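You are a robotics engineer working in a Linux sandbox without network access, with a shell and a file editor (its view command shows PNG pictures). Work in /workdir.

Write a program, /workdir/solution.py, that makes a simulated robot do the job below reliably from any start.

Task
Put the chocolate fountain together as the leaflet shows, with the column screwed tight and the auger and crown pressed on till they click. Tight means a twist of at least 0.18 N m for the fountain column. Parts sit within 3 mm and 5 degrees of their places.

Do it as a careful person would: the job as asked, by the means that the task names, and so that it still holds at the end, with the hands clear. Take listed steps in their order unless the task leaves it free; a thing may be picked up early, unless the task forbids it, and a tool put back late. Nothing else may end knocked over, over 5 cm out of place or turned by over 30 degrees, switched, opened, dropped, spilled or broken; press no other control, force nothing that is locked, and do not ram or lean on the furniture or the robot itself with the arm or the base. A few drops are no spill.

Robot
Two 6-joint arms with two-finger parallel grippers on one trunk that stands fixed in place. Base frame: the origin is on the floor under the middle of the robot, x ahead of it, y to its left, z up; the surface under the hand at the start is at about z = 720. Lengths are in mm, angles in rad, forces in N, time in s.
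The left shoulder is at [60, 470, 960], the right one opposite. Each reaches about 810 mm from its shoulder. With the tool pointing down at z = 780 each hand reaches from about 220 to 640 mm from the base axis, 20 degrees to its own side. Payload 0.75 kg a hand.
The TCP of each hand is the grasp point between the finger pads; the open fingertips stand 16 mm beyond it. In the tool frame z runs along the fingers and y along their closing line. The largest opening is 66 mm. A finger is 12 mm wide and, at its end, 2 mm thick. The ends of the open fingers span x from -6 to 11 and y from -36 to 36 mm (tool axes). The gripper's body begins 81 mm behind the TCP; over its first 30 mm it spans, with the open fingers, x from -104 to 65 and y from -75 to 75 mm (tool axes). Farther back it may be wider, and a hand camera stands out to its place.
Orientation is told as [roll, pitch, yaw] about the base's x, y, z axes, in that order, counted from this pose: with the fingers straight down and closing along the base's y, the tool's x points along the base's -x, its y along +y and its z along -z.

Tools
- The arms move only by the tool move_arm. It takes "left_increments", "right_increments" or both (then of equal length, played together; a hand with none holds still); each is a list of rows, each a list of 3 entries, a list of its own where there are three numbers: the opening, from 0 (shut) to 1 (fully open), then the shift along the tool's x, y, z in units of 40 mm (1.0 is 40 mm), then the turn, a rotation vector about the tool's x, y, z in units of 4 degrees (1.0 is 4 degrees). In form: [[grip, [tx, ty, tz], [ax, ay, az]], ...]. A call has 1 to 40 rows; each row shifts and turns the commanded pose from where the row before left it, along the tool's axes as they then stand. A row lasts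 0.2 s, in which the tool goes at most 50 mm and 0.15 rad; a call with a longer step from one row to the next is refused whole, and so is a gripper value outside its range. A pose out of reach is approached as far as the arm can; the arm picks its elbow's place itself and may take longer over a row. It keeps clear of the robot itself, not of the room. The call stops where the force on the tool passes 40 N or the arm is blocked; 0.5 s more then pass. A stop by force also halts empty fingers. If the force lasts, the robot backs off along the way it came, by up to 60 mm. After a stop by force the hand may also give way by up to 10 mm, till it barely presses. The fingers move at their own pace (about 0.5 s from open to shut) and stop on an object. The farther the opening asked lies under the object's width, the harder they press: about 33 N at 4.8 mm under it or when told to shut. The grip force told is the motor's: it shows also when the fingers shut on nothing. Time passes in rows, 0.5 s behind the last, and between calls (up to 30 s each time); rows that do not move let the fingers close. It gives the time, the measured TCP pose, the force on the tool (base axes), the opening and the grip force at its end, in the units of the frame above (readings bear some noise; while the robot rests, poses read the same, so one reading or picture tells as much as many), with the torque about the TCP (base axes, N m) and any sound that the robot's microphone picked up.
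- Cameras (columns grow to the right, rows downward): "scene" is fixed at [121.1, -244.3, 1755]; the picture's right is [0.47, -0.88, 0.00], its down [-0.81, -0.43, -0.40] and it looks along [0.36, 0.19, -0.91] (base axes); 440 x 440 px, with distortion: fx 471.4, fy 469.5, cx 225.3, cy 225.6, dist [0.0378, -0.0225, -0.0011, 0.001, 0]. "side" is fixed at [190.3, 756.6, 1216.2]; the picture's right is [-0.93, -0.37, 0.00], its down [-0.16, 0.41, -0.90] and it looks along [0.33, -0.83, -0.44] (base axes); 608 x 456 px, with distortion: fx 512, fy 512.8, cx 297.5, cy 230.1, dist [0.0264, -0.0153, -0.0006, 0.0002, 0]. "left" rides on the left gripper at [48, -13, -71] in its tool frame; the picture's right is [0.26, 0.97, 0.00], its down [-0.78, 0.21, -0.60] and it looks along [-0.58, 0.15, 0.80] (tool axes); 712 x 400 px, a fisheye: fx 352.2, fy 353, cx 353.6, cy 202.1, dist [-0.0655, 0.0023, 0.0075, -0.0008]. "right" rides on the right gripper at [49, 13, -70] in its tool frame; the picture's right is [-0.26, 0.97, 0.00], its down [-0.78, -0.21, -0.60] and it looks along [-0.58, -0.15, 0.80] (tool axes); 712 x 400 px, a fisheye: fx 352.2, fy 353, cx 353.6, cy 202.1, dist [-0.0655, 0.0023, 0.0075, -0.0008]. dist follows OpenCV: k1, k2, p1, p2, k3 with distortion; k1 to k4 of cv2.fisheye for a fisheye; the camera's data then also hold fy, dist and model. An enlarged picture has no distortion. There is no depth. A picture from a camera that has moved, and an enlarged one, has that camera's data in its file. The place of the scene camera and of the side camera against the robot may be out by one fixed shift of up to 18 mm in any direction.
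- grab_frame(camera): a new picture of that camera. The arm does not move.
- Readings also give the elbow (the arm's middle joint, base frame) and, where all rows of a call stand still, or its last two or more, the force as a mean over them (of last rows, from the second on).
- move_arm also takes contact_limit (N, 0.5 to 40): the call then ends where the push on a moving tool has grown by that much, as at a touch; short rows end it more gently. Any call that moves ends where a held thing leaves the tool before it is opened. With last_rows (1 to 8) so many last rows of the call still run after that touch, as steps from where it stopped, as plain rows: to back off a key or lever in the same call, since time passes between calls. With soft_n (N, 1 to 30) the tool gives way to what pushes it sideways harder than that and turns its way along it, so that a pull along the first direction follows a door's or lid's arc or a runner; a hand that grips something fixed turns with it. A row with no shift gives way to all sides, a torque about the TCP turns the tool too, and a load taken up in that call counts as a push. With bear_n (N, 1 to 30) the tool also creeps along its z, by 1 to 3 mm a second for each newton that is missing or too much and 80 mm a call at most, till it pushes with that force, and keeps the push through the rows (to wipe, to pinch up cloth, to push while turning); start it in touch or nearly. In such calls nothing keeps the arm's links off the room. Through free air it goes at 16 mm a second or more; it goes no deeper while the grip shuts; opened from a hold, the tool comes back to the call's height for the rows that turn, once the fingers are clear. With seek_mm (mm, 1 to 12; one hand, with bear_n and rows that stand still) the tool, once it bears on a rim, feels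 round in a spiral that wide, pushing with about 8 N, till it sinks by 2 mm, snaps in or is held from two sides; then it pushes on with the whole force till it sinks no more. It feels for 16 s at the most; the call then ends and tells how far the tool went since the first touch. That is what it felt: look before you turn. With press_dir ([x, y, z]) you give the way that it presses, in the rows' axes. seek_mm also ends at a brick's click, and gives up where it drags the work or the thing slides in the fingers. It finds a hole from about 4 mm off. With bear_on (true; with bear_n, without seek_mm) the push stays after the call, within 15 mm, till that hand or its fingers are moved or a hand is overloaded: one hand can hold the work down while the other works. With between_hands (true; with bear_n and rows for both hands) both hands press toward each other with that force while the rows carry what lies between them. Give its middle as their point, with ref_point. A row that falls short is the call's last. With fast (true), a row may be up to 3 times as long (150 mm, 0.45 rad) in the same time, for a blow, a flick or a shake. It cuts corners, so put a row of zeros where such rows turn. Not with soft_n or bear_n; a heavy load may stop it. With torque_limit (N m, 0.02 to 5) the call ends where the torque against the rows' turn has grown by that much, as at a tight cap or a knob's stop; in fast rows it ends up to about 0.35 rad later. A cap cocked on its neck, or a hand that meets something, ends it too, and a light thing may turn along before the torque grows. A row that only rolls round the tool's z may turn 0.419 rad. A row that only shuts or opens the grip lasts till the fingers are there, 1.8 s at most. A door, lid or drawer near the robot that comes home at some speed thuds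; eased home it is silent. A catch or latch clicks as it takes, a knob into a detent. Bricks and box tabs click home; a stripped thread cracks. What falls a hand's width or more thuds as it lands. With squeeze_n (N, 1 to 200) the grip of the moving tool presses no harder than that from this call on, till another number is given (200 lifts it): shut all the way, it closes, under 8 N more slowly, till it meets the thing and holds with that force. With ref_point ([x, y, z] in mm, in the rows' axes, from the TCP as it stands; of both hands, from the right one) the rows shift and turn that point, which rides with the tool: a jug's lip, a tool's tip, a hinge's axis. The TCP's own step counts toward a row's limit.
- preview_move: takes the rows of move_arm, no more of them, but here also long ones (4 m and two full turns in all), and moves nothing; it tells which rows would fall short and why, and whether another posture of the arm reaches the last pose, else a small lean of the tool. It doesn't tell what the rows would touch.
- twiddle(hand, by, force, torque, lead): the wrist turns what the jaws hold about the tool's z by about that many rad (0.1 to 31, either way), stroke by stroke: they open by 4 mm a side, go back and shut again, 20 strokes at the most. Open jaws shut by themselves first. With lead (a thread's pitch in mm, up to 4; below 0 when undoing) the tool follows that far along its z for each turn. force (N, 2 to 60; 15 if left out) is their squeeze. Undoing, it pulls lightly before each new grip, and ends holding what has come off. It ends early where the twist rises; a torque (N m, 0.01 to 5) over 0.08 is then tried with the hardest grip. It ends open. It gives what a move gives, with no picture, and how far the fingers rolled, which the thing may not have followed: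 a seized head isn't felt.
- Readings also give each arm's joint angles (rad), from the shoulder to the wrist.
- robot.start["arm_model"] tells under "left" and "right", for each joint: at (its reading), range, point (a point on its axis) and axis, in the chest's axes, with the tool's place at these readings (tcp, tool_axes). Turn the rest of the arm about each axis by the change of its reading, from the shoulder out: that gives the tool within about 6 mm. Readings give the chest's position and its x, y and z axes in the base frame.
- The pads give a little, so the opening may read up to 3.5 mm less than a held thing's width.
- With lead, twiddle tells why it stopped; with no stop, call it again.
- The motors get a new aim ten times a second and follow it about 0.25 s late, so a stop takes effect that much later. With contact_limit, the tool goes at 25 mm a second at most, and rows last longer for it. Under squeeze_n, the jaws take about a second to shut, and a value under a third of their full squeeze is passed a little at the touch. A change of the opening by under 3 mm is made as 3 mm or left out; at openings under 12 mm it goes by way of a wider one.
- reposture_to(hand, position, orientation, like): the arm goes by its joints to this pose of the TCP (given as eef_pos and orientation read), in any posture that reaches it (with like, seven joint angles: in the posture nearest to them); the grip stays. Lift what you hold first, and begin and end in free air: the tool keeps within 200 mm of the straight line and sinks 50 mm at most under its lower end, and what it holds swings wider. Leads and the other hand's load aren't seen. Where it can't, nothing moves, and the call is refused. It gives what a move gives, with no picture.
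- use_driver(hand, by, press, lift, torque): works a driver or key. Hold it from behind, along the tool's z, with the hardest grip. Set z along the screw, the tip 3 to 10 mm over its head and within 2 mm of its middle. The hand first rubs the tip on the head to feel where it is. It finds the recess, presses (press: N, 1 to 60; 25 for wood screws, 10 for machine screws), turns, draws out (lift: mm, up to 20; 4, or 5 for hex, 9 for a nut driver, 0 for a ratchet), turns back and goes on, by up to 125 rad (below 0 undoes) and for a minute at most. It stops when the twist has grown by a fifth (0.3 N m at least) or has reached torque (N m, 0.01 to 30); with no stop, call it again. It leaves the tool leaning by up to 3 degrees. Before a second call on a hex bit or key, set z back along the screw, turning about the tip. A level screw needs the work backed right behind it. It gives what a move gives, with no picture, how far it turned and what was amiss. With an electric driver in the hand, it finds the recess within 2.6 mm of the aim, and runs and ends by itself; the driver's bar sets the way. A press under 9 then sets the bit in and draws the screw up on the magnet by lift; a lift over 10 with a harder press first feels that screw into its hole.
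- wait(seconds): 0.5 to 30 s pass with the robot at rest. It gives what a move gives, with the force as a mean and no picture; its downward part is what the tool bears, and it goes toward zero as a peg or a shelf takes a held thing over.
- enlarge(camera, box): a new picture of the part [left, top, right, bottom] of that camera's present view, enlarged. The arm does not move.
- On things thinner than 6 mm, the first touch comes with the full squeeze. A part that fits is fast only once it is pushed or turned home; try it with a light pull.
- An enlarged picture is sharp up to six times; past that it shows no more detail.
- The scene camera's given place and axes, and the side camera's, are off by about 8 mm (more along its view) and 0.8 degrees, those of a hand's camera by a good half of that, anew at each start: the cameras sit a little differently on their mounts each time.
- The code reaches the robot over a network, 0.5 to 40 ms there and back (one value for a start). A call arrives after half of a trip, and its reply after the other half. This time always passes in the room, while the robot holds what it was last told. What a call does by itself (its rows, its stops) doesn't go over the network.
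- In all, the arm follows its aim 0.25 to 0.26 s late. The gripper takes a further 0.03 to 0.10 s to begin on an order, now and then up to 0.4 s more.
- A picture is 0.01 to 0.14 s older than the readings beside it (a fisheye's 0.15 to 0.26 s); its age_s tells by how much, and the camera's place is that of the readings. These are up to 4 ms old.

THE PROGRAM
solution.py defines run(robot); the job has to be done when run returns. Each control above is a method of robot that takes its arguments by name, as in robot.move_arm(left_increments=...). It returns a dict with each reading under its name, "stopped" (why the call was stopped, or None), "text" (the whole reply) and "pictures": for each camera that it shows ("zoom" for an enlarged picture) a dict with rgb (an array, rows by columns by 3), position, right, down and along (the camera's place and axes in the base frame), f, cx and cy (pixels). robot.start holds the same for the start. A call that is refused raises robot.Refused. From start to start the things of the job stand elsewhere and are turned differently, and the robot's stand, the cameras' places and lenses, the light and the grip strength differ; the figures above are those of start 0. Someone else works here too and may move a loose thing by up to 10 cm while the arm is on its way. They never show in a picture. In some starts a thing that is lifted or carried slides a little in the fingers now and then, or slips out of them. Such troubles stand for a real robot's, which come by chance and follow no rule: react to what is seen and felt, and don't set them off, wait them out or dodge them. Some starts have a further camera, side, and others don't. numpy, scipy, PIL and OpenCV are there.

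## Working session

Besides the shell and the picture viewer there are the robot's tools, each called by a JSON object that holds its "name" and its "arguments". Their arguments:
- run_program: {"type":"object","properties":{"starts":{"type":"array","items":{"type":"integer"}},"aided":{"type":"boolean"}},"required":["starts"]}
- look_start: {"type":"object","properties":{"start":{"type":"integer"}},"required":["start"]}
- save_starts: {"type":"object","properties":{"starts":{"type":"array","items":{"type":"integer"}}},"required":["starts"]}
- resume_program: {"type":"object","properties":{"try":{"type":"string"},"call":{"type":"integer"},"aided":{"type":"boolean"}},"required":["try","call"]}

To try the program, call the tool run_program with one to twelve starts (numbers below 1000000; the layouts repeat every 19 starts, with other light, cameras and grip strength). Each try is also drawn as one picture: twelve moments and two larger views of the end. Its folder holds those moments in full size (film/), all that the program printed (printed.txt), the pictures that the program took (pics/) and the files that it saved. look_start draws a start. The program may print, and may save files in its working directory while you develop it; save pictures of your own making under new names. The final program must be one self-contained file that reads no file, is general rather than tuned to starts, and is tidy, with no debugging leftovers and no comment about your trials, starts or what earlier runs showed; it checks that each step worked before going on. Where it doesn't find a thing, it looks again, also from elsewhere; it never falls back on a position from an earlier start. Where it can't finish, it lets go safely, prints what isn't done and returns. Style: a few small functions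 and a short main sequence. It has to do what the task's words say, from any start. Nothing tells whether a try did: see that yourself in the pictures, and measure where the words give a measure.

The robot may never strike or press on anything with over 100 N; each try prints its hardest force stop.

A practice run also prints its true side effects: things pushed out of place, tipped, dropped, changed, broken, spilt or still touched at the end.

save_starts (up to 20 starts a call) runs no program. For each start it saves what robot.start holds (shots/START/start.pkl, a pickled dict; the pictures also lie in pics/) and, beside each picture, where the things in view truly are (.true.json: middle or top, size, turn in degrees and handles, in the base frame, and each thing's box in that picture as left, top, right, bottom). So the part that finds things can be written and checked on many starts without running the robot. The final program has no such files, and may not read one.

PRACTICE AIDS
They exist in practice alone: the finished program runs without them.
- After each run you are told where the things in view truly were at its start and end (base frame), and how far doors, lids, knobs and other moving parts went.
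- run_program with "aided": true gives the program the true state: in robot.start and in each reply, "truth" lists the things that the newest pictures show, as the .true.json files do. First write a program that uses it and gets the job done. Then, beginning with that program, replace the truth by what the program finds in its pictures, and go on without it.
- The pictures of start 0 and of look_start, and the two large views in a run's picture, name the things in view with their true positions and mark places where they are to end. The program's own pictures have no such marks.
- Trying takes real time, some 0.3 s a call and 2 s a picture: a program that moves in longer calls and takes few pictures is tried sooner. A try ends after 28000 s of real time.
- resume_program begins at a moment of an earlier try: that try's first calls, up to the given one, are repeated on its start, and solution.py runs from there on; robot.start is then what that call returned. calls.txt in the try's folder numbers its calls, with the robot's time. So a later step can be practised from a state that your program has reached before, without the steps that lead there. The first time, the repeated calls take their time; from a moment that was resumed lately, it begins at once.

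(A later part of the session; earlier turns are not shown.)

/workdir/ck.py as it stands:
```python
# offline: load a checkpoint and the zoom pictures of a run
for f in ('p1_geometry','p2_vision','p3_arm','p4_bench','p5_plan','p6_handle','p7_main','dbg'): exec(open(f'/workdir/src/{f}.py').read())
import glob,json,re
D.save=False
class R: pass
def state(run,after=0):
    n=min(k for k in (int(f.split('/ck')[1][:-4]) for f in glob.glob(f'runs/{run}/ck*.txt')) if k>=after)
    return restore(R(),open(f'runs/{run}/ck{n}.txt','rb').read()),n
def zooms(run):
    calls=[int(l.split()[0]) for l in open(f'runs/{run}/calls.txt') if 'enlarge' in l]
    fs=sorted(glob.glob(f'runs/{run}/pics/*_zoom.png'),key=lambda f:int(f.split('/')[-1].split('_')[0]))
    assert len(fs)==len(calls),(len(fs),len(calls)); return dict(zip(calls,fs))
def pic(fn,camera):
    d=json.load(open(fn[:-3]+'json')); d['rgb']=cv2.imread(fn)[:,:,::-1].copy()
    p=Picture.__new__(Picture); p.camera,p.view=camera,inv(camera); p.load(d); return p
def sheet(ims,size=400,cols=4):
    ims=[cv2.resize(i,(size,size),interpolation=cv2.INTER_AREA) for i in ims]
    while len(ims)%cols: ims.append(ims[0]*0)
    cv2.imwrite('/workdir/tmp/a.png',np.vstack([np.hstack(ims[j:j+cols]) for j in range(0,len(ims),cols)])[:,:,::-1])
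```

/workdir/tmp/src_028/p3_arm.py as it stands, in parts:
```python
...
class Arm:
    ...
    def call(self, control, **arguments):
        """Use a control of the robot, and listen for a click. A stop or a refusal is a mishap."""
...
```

{"name": "run_program", "arguments": {"starts": [100,101,102,103,104,105,106,107,108,109]}}

```text
start 100: the program ran to its end; ended at 1056 s after 843 calls; force stops 0; side effects: none; picture: runs/028_start100/film.png
truly, at the start (base frame, mm): fountain base middle [558.0, -98.0, 765.0], turned 25.0 degrees; fountain basin middle [362.0, -372.0, 738.0], turned 76.0 degrees; large fountain tier middle [348.0, -54.0, 735.0], turned -146.0 degrees; middle fountain tier middle [518.0, 159.0, 735.0], turned 86.0 degrees; small fountain tier middle [445.0, 278.0, 735.0], turned 15.0 degrees; fountain auger middle [654.0, -309.0, 790.0], turned 75.0 degrees; fountain column middle [611.0, -437.0, 742.0], turned 146.0 degrees; fountain crown middle [346.0, 130.0, 732.0], turned 27.0 degrees; drying peg middle [654.0, -309.0, 733.0], turned 75.0 degrees
truly, at the end (base frame, mm): fountain base middle [558.0, -99.0, 765.0], turned 25.0 degrees; fountain basin middle [558.0, -98.0, 798.0], turned 48.0 degrees; large fountain tier middle [557.0, -99.0, 833.0], turned 161.0 degrees; middle fountain tier middle [557.0, -98.0, 861.0], turned 72.0 degrees; small fountain tier middle [557.0, -98.0, 887.0], turned -63.0 degrees; fountain auger middle [558.0, -99.0, 852.0], turned 80.0 degrees; fountain column middle [558.0, -99.0, 850.0], turned -94.0 degrees; fountain crown middle [558.0, -99.0, 919.0], turned -8.0 degrees; tub lid middle [411.0, 722.0, 774.0], turned 124.0 degrees; food tub middle [411.0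, 722.0, 746.0], turned 124.0 degrees
The column is tight, at 0.39 N m.
The fountain is assembled.

start 101: the program ran to its end; ended at 1201 s after 922 calls; force stops 0; side effects: none; picture: runs/028_start101/film.png
truly, at the start (base frame, mm): fountain base middle [587.0, -95.0, 765.0], turned -65.0 degrees; fountain basin middle [451.0, -341.0, 738.0], turned -179.0 degrees; large fountain tier middle [325.0, -7.0, 735.0], turned -25.0 degrees; middle fountain tier middle [622.0, 88.0, 735.0], turned 175.0 degrees; small fountain tier middle [472.0, 107.0, 735.0], turned 127.0 degrees; fountain auger middle [640.0, -444.0, 790.0], turned 124.0 degrees; fountain column middle [611.0, -297.0, 742.0], turned 63.0 degrees; fountain crown middle [341.0, 215.0, 732.0], turned 122.0 degrees
truly, at the end (base frame, mm): fountain base middle [587.0, -95.0, 765.0], turned -66.0 degrees; fountain basin middle [587.0, -94.0, 798.0], turned 139.0 degrees; large fountain tier middle [587.0, -95.0, 833.0], turned -103.0 degrees; middle fountain tier middle [586.0, -95.0, 861.0], turned 70.0 degrees; small fountain tier middle [587.0, -95.0, 887.0], turned 110.0 degrees; fountain auger middle [587.0, -95.0, 852.0], turned 137.0 degrees; fountain column middle [587.0, -95.0, 850.0], turned -94.0 degrees; fountain crown middle [587.0, -95.0, 919.0], turned 64.0 degrees; tub lid middle [309.0, 666.0, 774.0], turned 132.0 degrees; food tub middle [309.0, 666.0, 746.0], turned 132.0 degrees
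The column is tight, at 0.40 N m.
The fountain is assembled.

start 102: the program ran to its end; ended at 1167 s after 914 calls; force stops 0; side effects: none; picture: runs/028_start102/film.png
truly, at the start (base frame, mm): fountain base middle [552.0, -23.0, 765.0], turned -118.0 degrees; fountain basin middle [389.0, -312.0, 738.0], turned -107.0 degrees; large fountain tier middle [573.0, 201.0, 735.0], turned -86.0 degrees; middle fountain tier middle [406.0, 237.0, 735.0], turned -40.0 degrees; small fountain tier middle [345.0, -5.0, 735.0], turned -62.0 degrees; fountain auger middle [591.0, -315.0, 790.0], turned 81.0 degrees; fountain column middle [608.0, -221.0, 742.0], turned -12.0 degrees; fountain crown middle [361.0, 370.0, 732.0], turned 116.0 degrees; drying peg middle [591.0, -315.0, 733.0], turned 81.0 degrees
truly, at the end (base frame, mm): fountain base middle [553.0, -29.0, 765.0], turned -124.0 degrees; fountain basin middle [554.0, -29.0, 798.0], turned -151.0 degrees; large fountain tier middle [554.0, -28.0, 833.0], turned -166.0 degrees; middle fountain tier middle [553.0, -28.0, 861.0], turned 44.0 degrees; small fountain tier middle [553.0, -29.0, 887.0], turned -128.0 degrees; fountain auger middle [553.0, -29.0, 852.0], turned 71.0 degrees; fountain column middle [553.0, -29.0, 850.0], turned -92.0 degrees; fountain crown middle [553.0, -29.0, 919.0], turned -53.0 degrees; tub lid middle [320.0, 799.0, 774.0], turned 130.0 degrees; food tub middle [320.0, 799.0, 746.0], turned 130.0 degrees
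put_on: stopped in row 7 (right hand): the held thing left the tool; the commanded pose is now the measured one
The column is tight, at 0.40 N m.
put_on: the large tier is not where it was
The fountain is assembled.

start 103: the program ran to its end; ended at 1035 s after 844 calls; force stops 0; side effects: none; picture: runs/028_start103/film.png
truly, at the start (base frame, mm): fountain base middle [384.0, -165.0, 765.0], turned 0.0 degrees; fountain basin middle [373.0, -386.0, 738.0], turned 145.0 degrees; large fountain tier middle [456.0, 58.0, 735.0], turned -180.0 degrees; middle fountain tier middle [585.0, -47.0, 735.0], turned -15.0 degrees; small fountain tier middle [638.0, 123.0, 735.0], turned -53.0 degrees; fountain auger middle [616.0, -440.0, 790.0], turned 91.0 degrees; fountain column middle [619.0, -197.0, 742.0], turned -168.0 degrees; fountain crown middle [450.0, 190.0, 732.0], turned 40.0 degrees
truly, at the end (base frame, mm): fountain base middle [384.0, -165.0, 765.0], turned -1.0 degrees; fountain basin middle [383.0, -165.0, 798.0], turned 135.0 degrees; large fountain tier middle [384.0, -164.0, 833.0], turned 132.0 degrees; middle fountain tier middle [383.0, -165.0, 861.0], turned 11.0 degrees; small fountain tier middle [384.0, -164.0, 887.0], turned -51.0 degrees; fountain auger middle [384.0, -165.0, 852.0], turned 129.0 degrees; fountain column middle [384.0, -165.0, 850.0], turned 118.0 degrees; fountain crown middle [384.0, -165.0, 919.0], turned 103.0 degrees; tub lid middle [451.0, 723.0, 774.0], turned 122.0 degrees
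The column is tight, at 0.40 N m.
put_on: stopped in row 6 (right hand): the held thing left the tool; the commanded pose is now the measured one
The fountain is assembled.

start 104: the program ran to its end; ended at 1507 s after 1152 calls; force stops 1, the hardest at 40 N; side effects: none; picture: runs/028_start104/film.png
truly, at the start (base frame, mm): fountain base middle [611.0, 51.0, 765.0], turned 76.0 degrees; fountain basin middle [378.0, -180.0, 738.0], turned 165.0 degrees; large fountain tier middle [413.0, 159.0, 735.0], turned -171.0 degrees; middle fountain tier middle [627.0, 226.0, 735.0], turned 84.0 degrees; small fountain tier middle [582.0, 353.0, 735.0], turned -35.0 degrees; fountain auger middle [644.0, -169.0, 790.0], turned 131.0 degrees; fountain column middle [546.0, -191.0, 742.0], turned 45.0 degrees; fountain crown middle [403.0, 395.0, 732.0], turned 80.0 degrees; drying peg middle [644.0, -169.0, 733.0], turned 131.0 degrees
truly, at the end (base frame, mm): fountain base middle [610.0, 51.0, 765.0], turned 75.0 degrees; fountain basin middle [609.0, 50.0, 798.0], turned 164.0 degrees; large fountain tier middle [609.0, 51.0, 833.0], turned 91.0 degrees; middle fountain tier middle [610.0, 50.0, 861.0], turned 136.0 degrees; small fountain tier middle [609.0, 50.0, 887.0], turned -142.0 degrees; fountain auger middle [610.0, 51.0, 852.0], turned -125.0 degrees; fountain column middle [610.0, 51.0, 850.0], turned -32.0 degrees; fountain crown middle [610.0, 51.0, 919.0], turned 170.0 degrees; tub lid middle [373.0, 899.0, 774.0], turned 129.0 degrees; wide stock bag middle [430.0, 656.0, 760.0], turned 88.0 degrees
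put_on: stopped in row 3 (right hand): the force on the tool passed its limit at 40 N (the readings are from after the stop); the commanded pose is now the measured one
put_on: stopped in row 10 (right hand): the held thing left the tool; the commanded pose is now the measured one
put_on: stopped in row 5 (left hand): the held thing left the tool; the commanded pose is now the measured one
put_on: the column does not go on
The column is tight, at 0.37 N m.
The fountain is assembled.

start 105: the program ran to its end; ended at 1189 s after 976 calls; force stops 0; side effects: none; picture: runs/028_start105/film.png
truly, at the start (base frame, mm): fountain base middle [480.0, -188.0, 765.0], turned -67.0 degrees; fountain basin middle [510.0, -432.0, 738.0], turned 80.0 degrees; large fountain tier middle [386.0, 25.0, 735.0], turned 73.0 degrees; middle fountain tier middle [596.0, 52.0, 735.0], turned 167.0 degrees; small fountain tier middle [608.0, 237.0, 735.0], turned -140.0 degrees; fountain auger middle [685.0, -384.0, 790.0], turned 106.0 degrees; fountain column middle [738.0, -242.0, 742.0], turned 49.0 degrees; fountain crown middle [470.0, 183.0, 732.0], turned -134.0 degrees; wide stock bag middle [385.0, 419.0, 760.0], turned 97.0 degrees
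truly, at the end (base frame, mm): fountain base middle [480.0, -188.0, 765.0], turned -67.0 degrees; fountain basin middle [481.0, -187.0, 798.0], turned 92.0 degrees; large fountain tier middle [481.0, -188.0, 833.0], turned 67.0 degrees; middle fountain tier middle [480.0, -189.0, 861.0], turned 121.0 degrees; small fountain tier middle [451.0, -133.0, 830.0], turned -157.0 degrees; fountain auger middle [480.0, -188.0, 852.0], turned 152.0 degrees; fountain column middle [480.0, -188.0, 850.0], turned -84.0 degrees; fountain crown middle [480.0, -188.0, 919.0], turned -164.0 degrees; tub lid middle [290.0, 650.0, 774.0], turned 138.0 degrees; food tub middle [290.0, 650.0, 746.0], turned 138.0 degrees
The column is tight, at 0.45 N m.
put_on: stopped in row 19 (right hand): the held thing left the tool; the commanded pose is now the measured one
put_on: the small tier is not where it was
The fountain is assembled.

start 106: the program ran to its end; ended at 977 s after 768 calls; force stops 0; side effects: none; picture: runs/028_start106/film.png
truly, at the start (base frame, mm): fountain base middle [444.0, -68.0, 765.0], turned -166.0 degrees; fountain basin middle [393.0, -330.0, 738.0], turned 83.0 degrees; large fountain tier middle [334.0, 130.0, 735.0], turned 122.0 degrees; middle fountain tier middle [634.0, -54.0, 735.0], turned 79.0 degrees; small fountain tier middle [586.0, 111.0, 735.0], turned 168.0 degrees; fountain auger middle [543.0, -243.0, 790.0], turned 112.0 degrees; fountain column middle [664.0, -287.0, 742.0], turned 93.0 degrees; fountain crown middle [526.0, 251.0, 732.0], turned 140.0 degrees; drying peg middle [543.0, -243.0, 733.0], turned 112.0 degrees
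truly, at the end (base frame, mm): fountain base middle [442.0, -71.0, 765.0], turned -168.0 degrees; fountain basin middle [443.0, -71.0, 798.0], turned 96.0 degrees; large fountain tier middle [442.0, -70.0, 833.0], turned 104.0 degrees; middle fountain tier middle [443.0, -70.0, 861.0], turned -148.0 degrees; small fountain tier middle [443.0, -71.0, 887.0], turned 112.0 degrees; fountain auger middle [442.0, -71.0, 852.0], turned 127.0 degrees; fountain column middle [442.0, -71.0, 850.0], turned -35.0 degrees; fountain crown middle [442.0, -71.0, 919.0], turned 37.0 degrees; tub lid middle [352.0, 779.0, 774.0], turned 128.0 degrees; food tub middle [352.0, 779.0, 746.0], turned 128.0 degrees
The column is tight, at 0.41 N m.
The fountain is assembled.

start 107: the program ran to its end; ended at 1078 s after 861 calls; force stops 0; side effects: none; picture: runs/028_start107/film.png
truly, at the start (base frame, mm): fountain base middle [530.0, -178.0, 765.0], turned -101.0 degrees; fountain basin middle [354.0, -396.0, 738.0], turned 144.0 degrees; large fountain tier middle [337.0, -30.0, 735.0], turned -105.0 degrees; middle fountain tier middle [608.0, -3.0, 735.0], turned 71.0 degrees; small fountain tier middle [521.0, 227.0, 735.0], turned 81.0 degrees; fountain auger middle [560.0, -340.0, 790.0], turned 69.0 degrees; fountain column middle [673.0, -230.0, 742.0], turned 57.0 degrees; fountain crown middle [478.0, -13.0, 732.0], turned 98.0 degrees; drying peg middle [560.0, -340.0, 733.0], turned 69.0 degrees; wide stock bag middle [506.0, 421.0, 760.0], turned 78.0 degrees
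truly, at the end (base frame, mm): fountain base middle [530.0, -178.0, 765.0], turned -101.0 degrees; fountain basin middle [530.0, -177.0, 798.0], turned 133.0 degrees; large fountain tier middle [529.0, -178.0, 833.0], turned -143.0 degrees; middle fountain tier middle [529.0, -178.0, 861.0], turned -35.0 degrees; small fountain tier middle [530.0, -177.0, 887.0], turned 38.0 degrees; fountain auger middle [530.0, -178.0, 852.0], turned 82.0 degrees; fountain column middle [530.0, -178.0, 850.0], turned -84.0 degrees; fountain crown middle [530.0, -178.0, 919.0], turned 61.0 degrees
The column is tight, at 0.49 N m.
The fountain is assembled.

start 108: the program ran to its end; ended at 1000 s after 786 calls; force stops 0; side effects: none; picture: runs/028_start108/film.png
truly, at the start (base frame, mm): fountain base middle [490.0, -107.0, 765.0], turned 174.0 degrees; fountain basin middle [398.0, -366.0, 738.0], turned 43.0 degrees; large fountain tier middle [406.0, 89.0, 735.0], turned 146.0 degrees; middle fountain tier middle [578.0, 135.0, 735.0], turned 104.0 degrees; small fountain tier middle [648.0, 274.0, 735.0], turned 174.0 degrees; fountain auger middle [571.0, -399.0, 790.0], turned 61.0 degrees; fountain column middle [648.0, -236.0, 742.0], turned 117.0 degrees; fountain crown middle [468.0, 328.0, 732.0], turned -159.0 degrees; drying peg middle [571.0, -399.0, 733.0], turned 61.0 degrees
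truly, at the end (base frame, mm): fountain base middle [490.0, -107.0, 765.0], turned 174.0 degrees; fountain basin middle [491.0, -107.0, 798.0], turned 128.0 degrees; large fountain tier middle [490.0, -106.0, 833.0], turned 134.0 degrees; middle fountain tier middle [489.0, -107.0, 861.0], turned -2.0 degrees; small fountain tier middle [489.0, -107.0, 887.0], turned 77.0 degrees; fountain auger middle [490.0, -107.0, 852.0], turned 93.0 degrees; fountain column middle [490.0, -107.0, 850.0], turned 149.0 degrees; fountain crown middle [490.0, -107.0, 919.0], turned 83.0 degrees; tub lid middle [405.0, 763.0, 774.0], turned 125.0 degrees; food tub middle [405.0, 763.0, 746.0], turned 125.0 degrees
The column is tight, at 0.63 N m.
The fountain is assembled.

start 109: the program ran to its end; ended at 1105 s after 878 calls; force stops 0; side effects: none; picture: runs/028_start109/film.png
truly, at the start (base frame, mm): fountain base middle [476.0, 88.0, 765.0], turned -105.0 degrees; fountain basin middle [407.0, -153.0, 738.0], turned 63.0 degrees; large fountain tier middle [405.0, 356.0, 735.0], turned 87.0 degrees; middle fountain tier middle [600.0, 503.0, 735.0], turned 1.0 degrees; small fountain tier middle [651.0, 168.0, 735.0], turned 155.0 degrees; fountain auger middle [566.0, -76.0, 790.0], turned 98.0 degrees; fountain column middle [649.0, -103.0, 742.0], turned 88.0 degrees; fountain crown middle [539.0, 285.0, 732.0], turned 35.0 degrees; drying peg middle [566.0, -76.0, 733.0], turned 98.0 degrees
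truly, at the end (base frame, mm): fountain base middle [474.0, 86.0, 765.0], turned -108.0 degrees; fountain basin middle [475.0, 87.0, 798.0], turned 70.0 degrees; large fountain tier middle [474.0, 87.0, 833.0], turned -14.0 degrees; middle fountain tier middle [475.0, 86.0, 861.0], turned -53.0 degrees; small fountain tier middle [474.0, 86.0, 887.0], turned 142.0 degrees; fountain auger middle [474.0, 86.0, 852.0], turned 145.0 degrees; fountain column middle [474.0, 86.0, 850.0], turned -110.0 degrees; fountain crown middle [474.0, 86.0, 919.0], turned 6.0 degrees; wide stock bag middle [383.0, 741.0, 760.0], turned 88.0 degrees
The column is tight, at 0.39 N m.
The fountain is assembled.
```

```bash
cd /workdir; ls runs/028_start105/film; tail -n +820 runs/028_start105/calls.txt | awk '{printf "%s:%s:%s ", $1, int($2), substr($4,1,1)}' | cut -c1-1800
```

```text
00_0s.png
01_47s.png
02_82s.png
03_134s.png
04_186s.png
05_266s.png
06_417s.png
07_575s.png
08_748s.png
09_876s.png
10_1025s.png
11_1189s.png
820:1012:e 821:1013:e 822:1013:e 823:1014:e 824:1014:e 825:1014:e 826:1014:e 827:1015:e 828:1015:e 829:1015:e 830:1016:e 831:1016:e 832:1017:e 833:1017:e 834:1017:e 835:1017:e 836:1018:e 837:1018:e 838:1019:e 839:1019:e 840:1019:e 841:1019:e 842:1024:m 843:1025:w 844:1025:e 845:1027:w 846:1027:e 847:1028:w 848:1028:e 849:1030:w 850:1030:e 851:1031:w 852:1031:e 853:1032:w 854:1032:e 855:1036:m 856:1037:w 857:1037:e 858:1038:w 859:1038:e 860:1040:w 861:1040:e 862:1041:w 863:1041:e 864:1043:w 865:1043:e 866:1044:w 867:1044:e 868:1047:m 869:1054:m 870:1055:w 871:1055:e 872:1062:m 873:1062:e 874:1062:e 875:1062:e 876:1063:e 877:1063:e 878:1063:e 879:1064:e 880:1064:e 881:1064:e 882:1065:e 883:1065:e 884:1065:e 885:1066:e 886:1067:e 887:1067:e 888:1068:e 889:1077:m 890:1078:w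 891:1078:e 892:1079:m 893:1081:m 894:1083:m 895:1084:m 896:1085:m 897:1087:m 898:1088:w 899:1088:e 900:1092:m 901:1093:w 902:1093:e 903:1095:m 904:1096:m 905:1097:m 906:1097:m 907:1098:m 908:1099:m 909:1100:m 910:1100:m 911:1101:m 912:1102:m 913:1103:m 914:1103:m 915:1104:m 916:1105:m 917:1106:m 918:1107:m 919:1109:m 920:1111:m 921:1119:m 922:1119:e 923:1120:e 924:1120:e 925:1120:e 926:1121:e 927:1122:e 928:1123:e 929:1133:m 930:1134:w 931:1134:e 932:1135:m 933:1137:m 934:1139:m 935:1141:m 936:1142:m 937:1144:m 938:1145:w 939:1145:e 940:1150:m 941:1151:m 942:1152:w 943:1152:e 944:1154:w 945:1154:e 946:1156:m 947:1157:m 948:1157:m 949:1158:m 950:1159:m 951:1159:m 952:1160:m 953:1161:m 954:1162:m 955:1162:m 956:1163:m 957:1164:m 958:1165:m 959:1166:w 960:1166:e 961:1167:m 962:1168:m 963:1169:m 964:1170:m 965:1170:m 966:1171:m 967:1172:m 968:1173:m 969:1175:m 970:1177:m 971:1178:m 972:1181:m 973:1182:m 974:1188:m 975:1188:e 976:1189:e 
```

View /workdir/runs/028_start105/film.png

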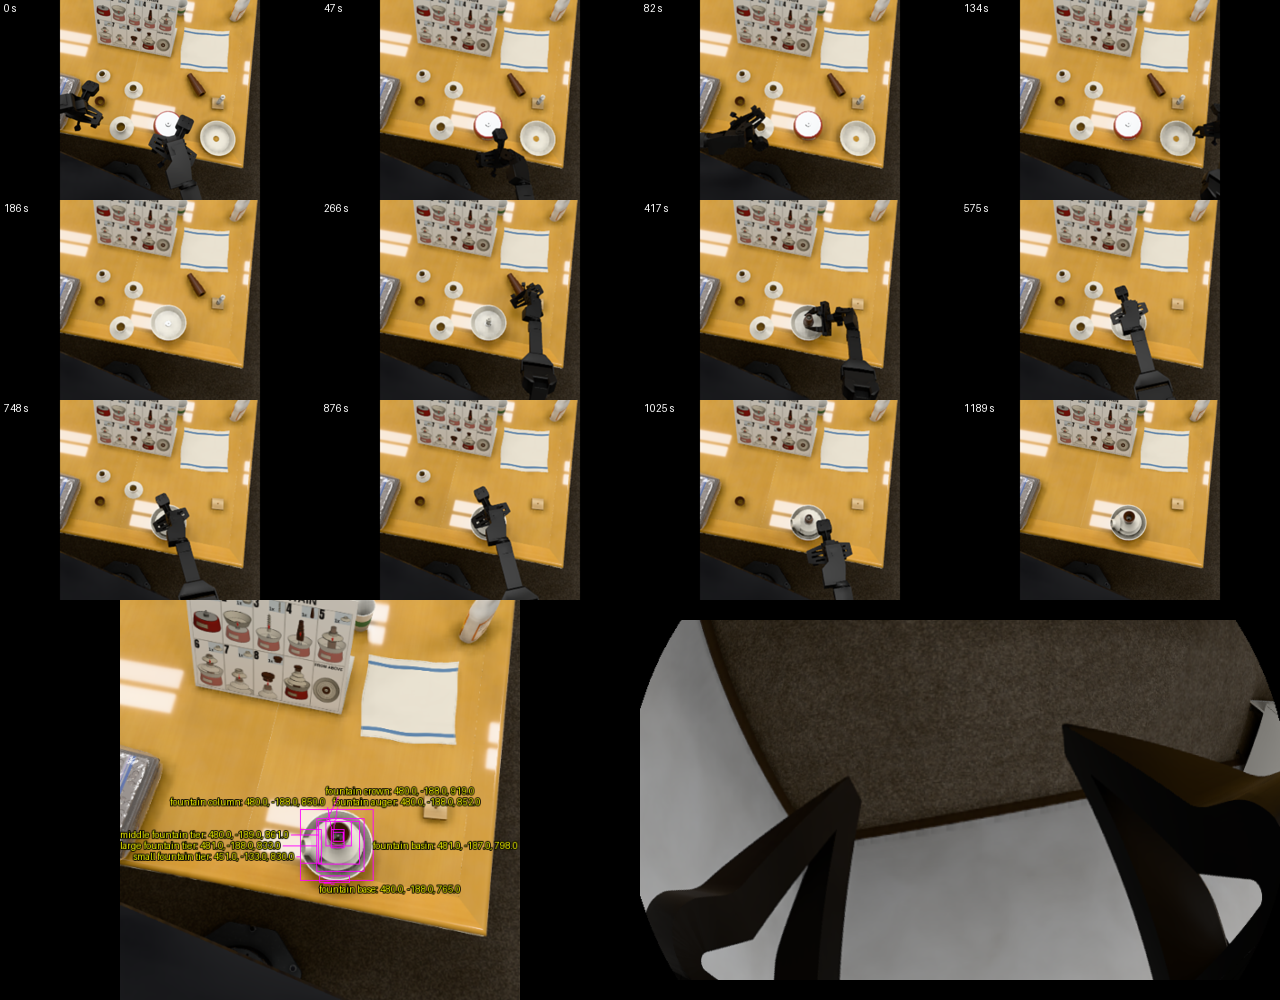

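```bash
cd /workdir && cat > zs.py <<'E'
exec(open('/workdir/ck.py').read())
# zs.py run size cols call...
Z=zooms(sys.argv[1]); ims=[]; sz=int(sys.argv[2])
for c in map(int,sys.argv[4:]):
    k=min(j for j in Z if j>=c); im=cv2.resize(cv2.imread(Z[k]),(sz,sz),interpolation=cv2.INTER_AREA); cv2.putText(im,str(k),(4,18),0,.6,(0,0,255),2); ims.append(im[:,:,::-1])
sheet(ims,sz,int(sys.argv[3]))
E
python3 zs.py 028_start105 260 6 844 867 871 873 874 877 878 879 882 886 887 975; sed -n 700,800p runs/028_start105/calls.txt | awk '{printf "%s:%s%s ", $1, int($2), substr($4,1,1)}' | cut -c1-900
```

```text
700:880m 701:881m 702:881m 703:882m 704:883m 705:884m 706:885w 707:885e 708:886m 709:887m 710:888m 711:888m 712:889m 713:890m 714:891m 715:891m 716:892m 717:893m 718:893m 719:894m 720:895m 721:896m 722:896m 723:898m 724:900m 725:901m 726:902w 727:902e 728:909m 729:909e 730:909e 731:910e 732:910e 733:917m 734:918w 735:918e 736:920m 737:922m 738:924m 739:925m 740:927m 741:928m 742:930w 743:930e 744:934m 745:935w 746:936e 747:938m 748:939m 749:939m 750:940m 751:941m 752:942m 753:942m 754:943m 755:944m 756:945m 757:945m 758:946m 759:947m 760:948m 761:948m 762:949m 763:951m 764:954m 765:955m 766:963m 767:963e 768:963e 769:964e 770:964e 771:973m 772:974w 773:974e 774:976m 775:977m 776:979m 777:981m 778:982m 779:984m 780:985w 781:985e 782:990m 783:992m 784:994m 785:996m 786:1002m 787:1002e 788:1002e 789:1003e 790:1003e 791:1003e 792:1003e 793:1004e 794:1004e 795:1005e 796:1005e 797:1005e 798:10
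```

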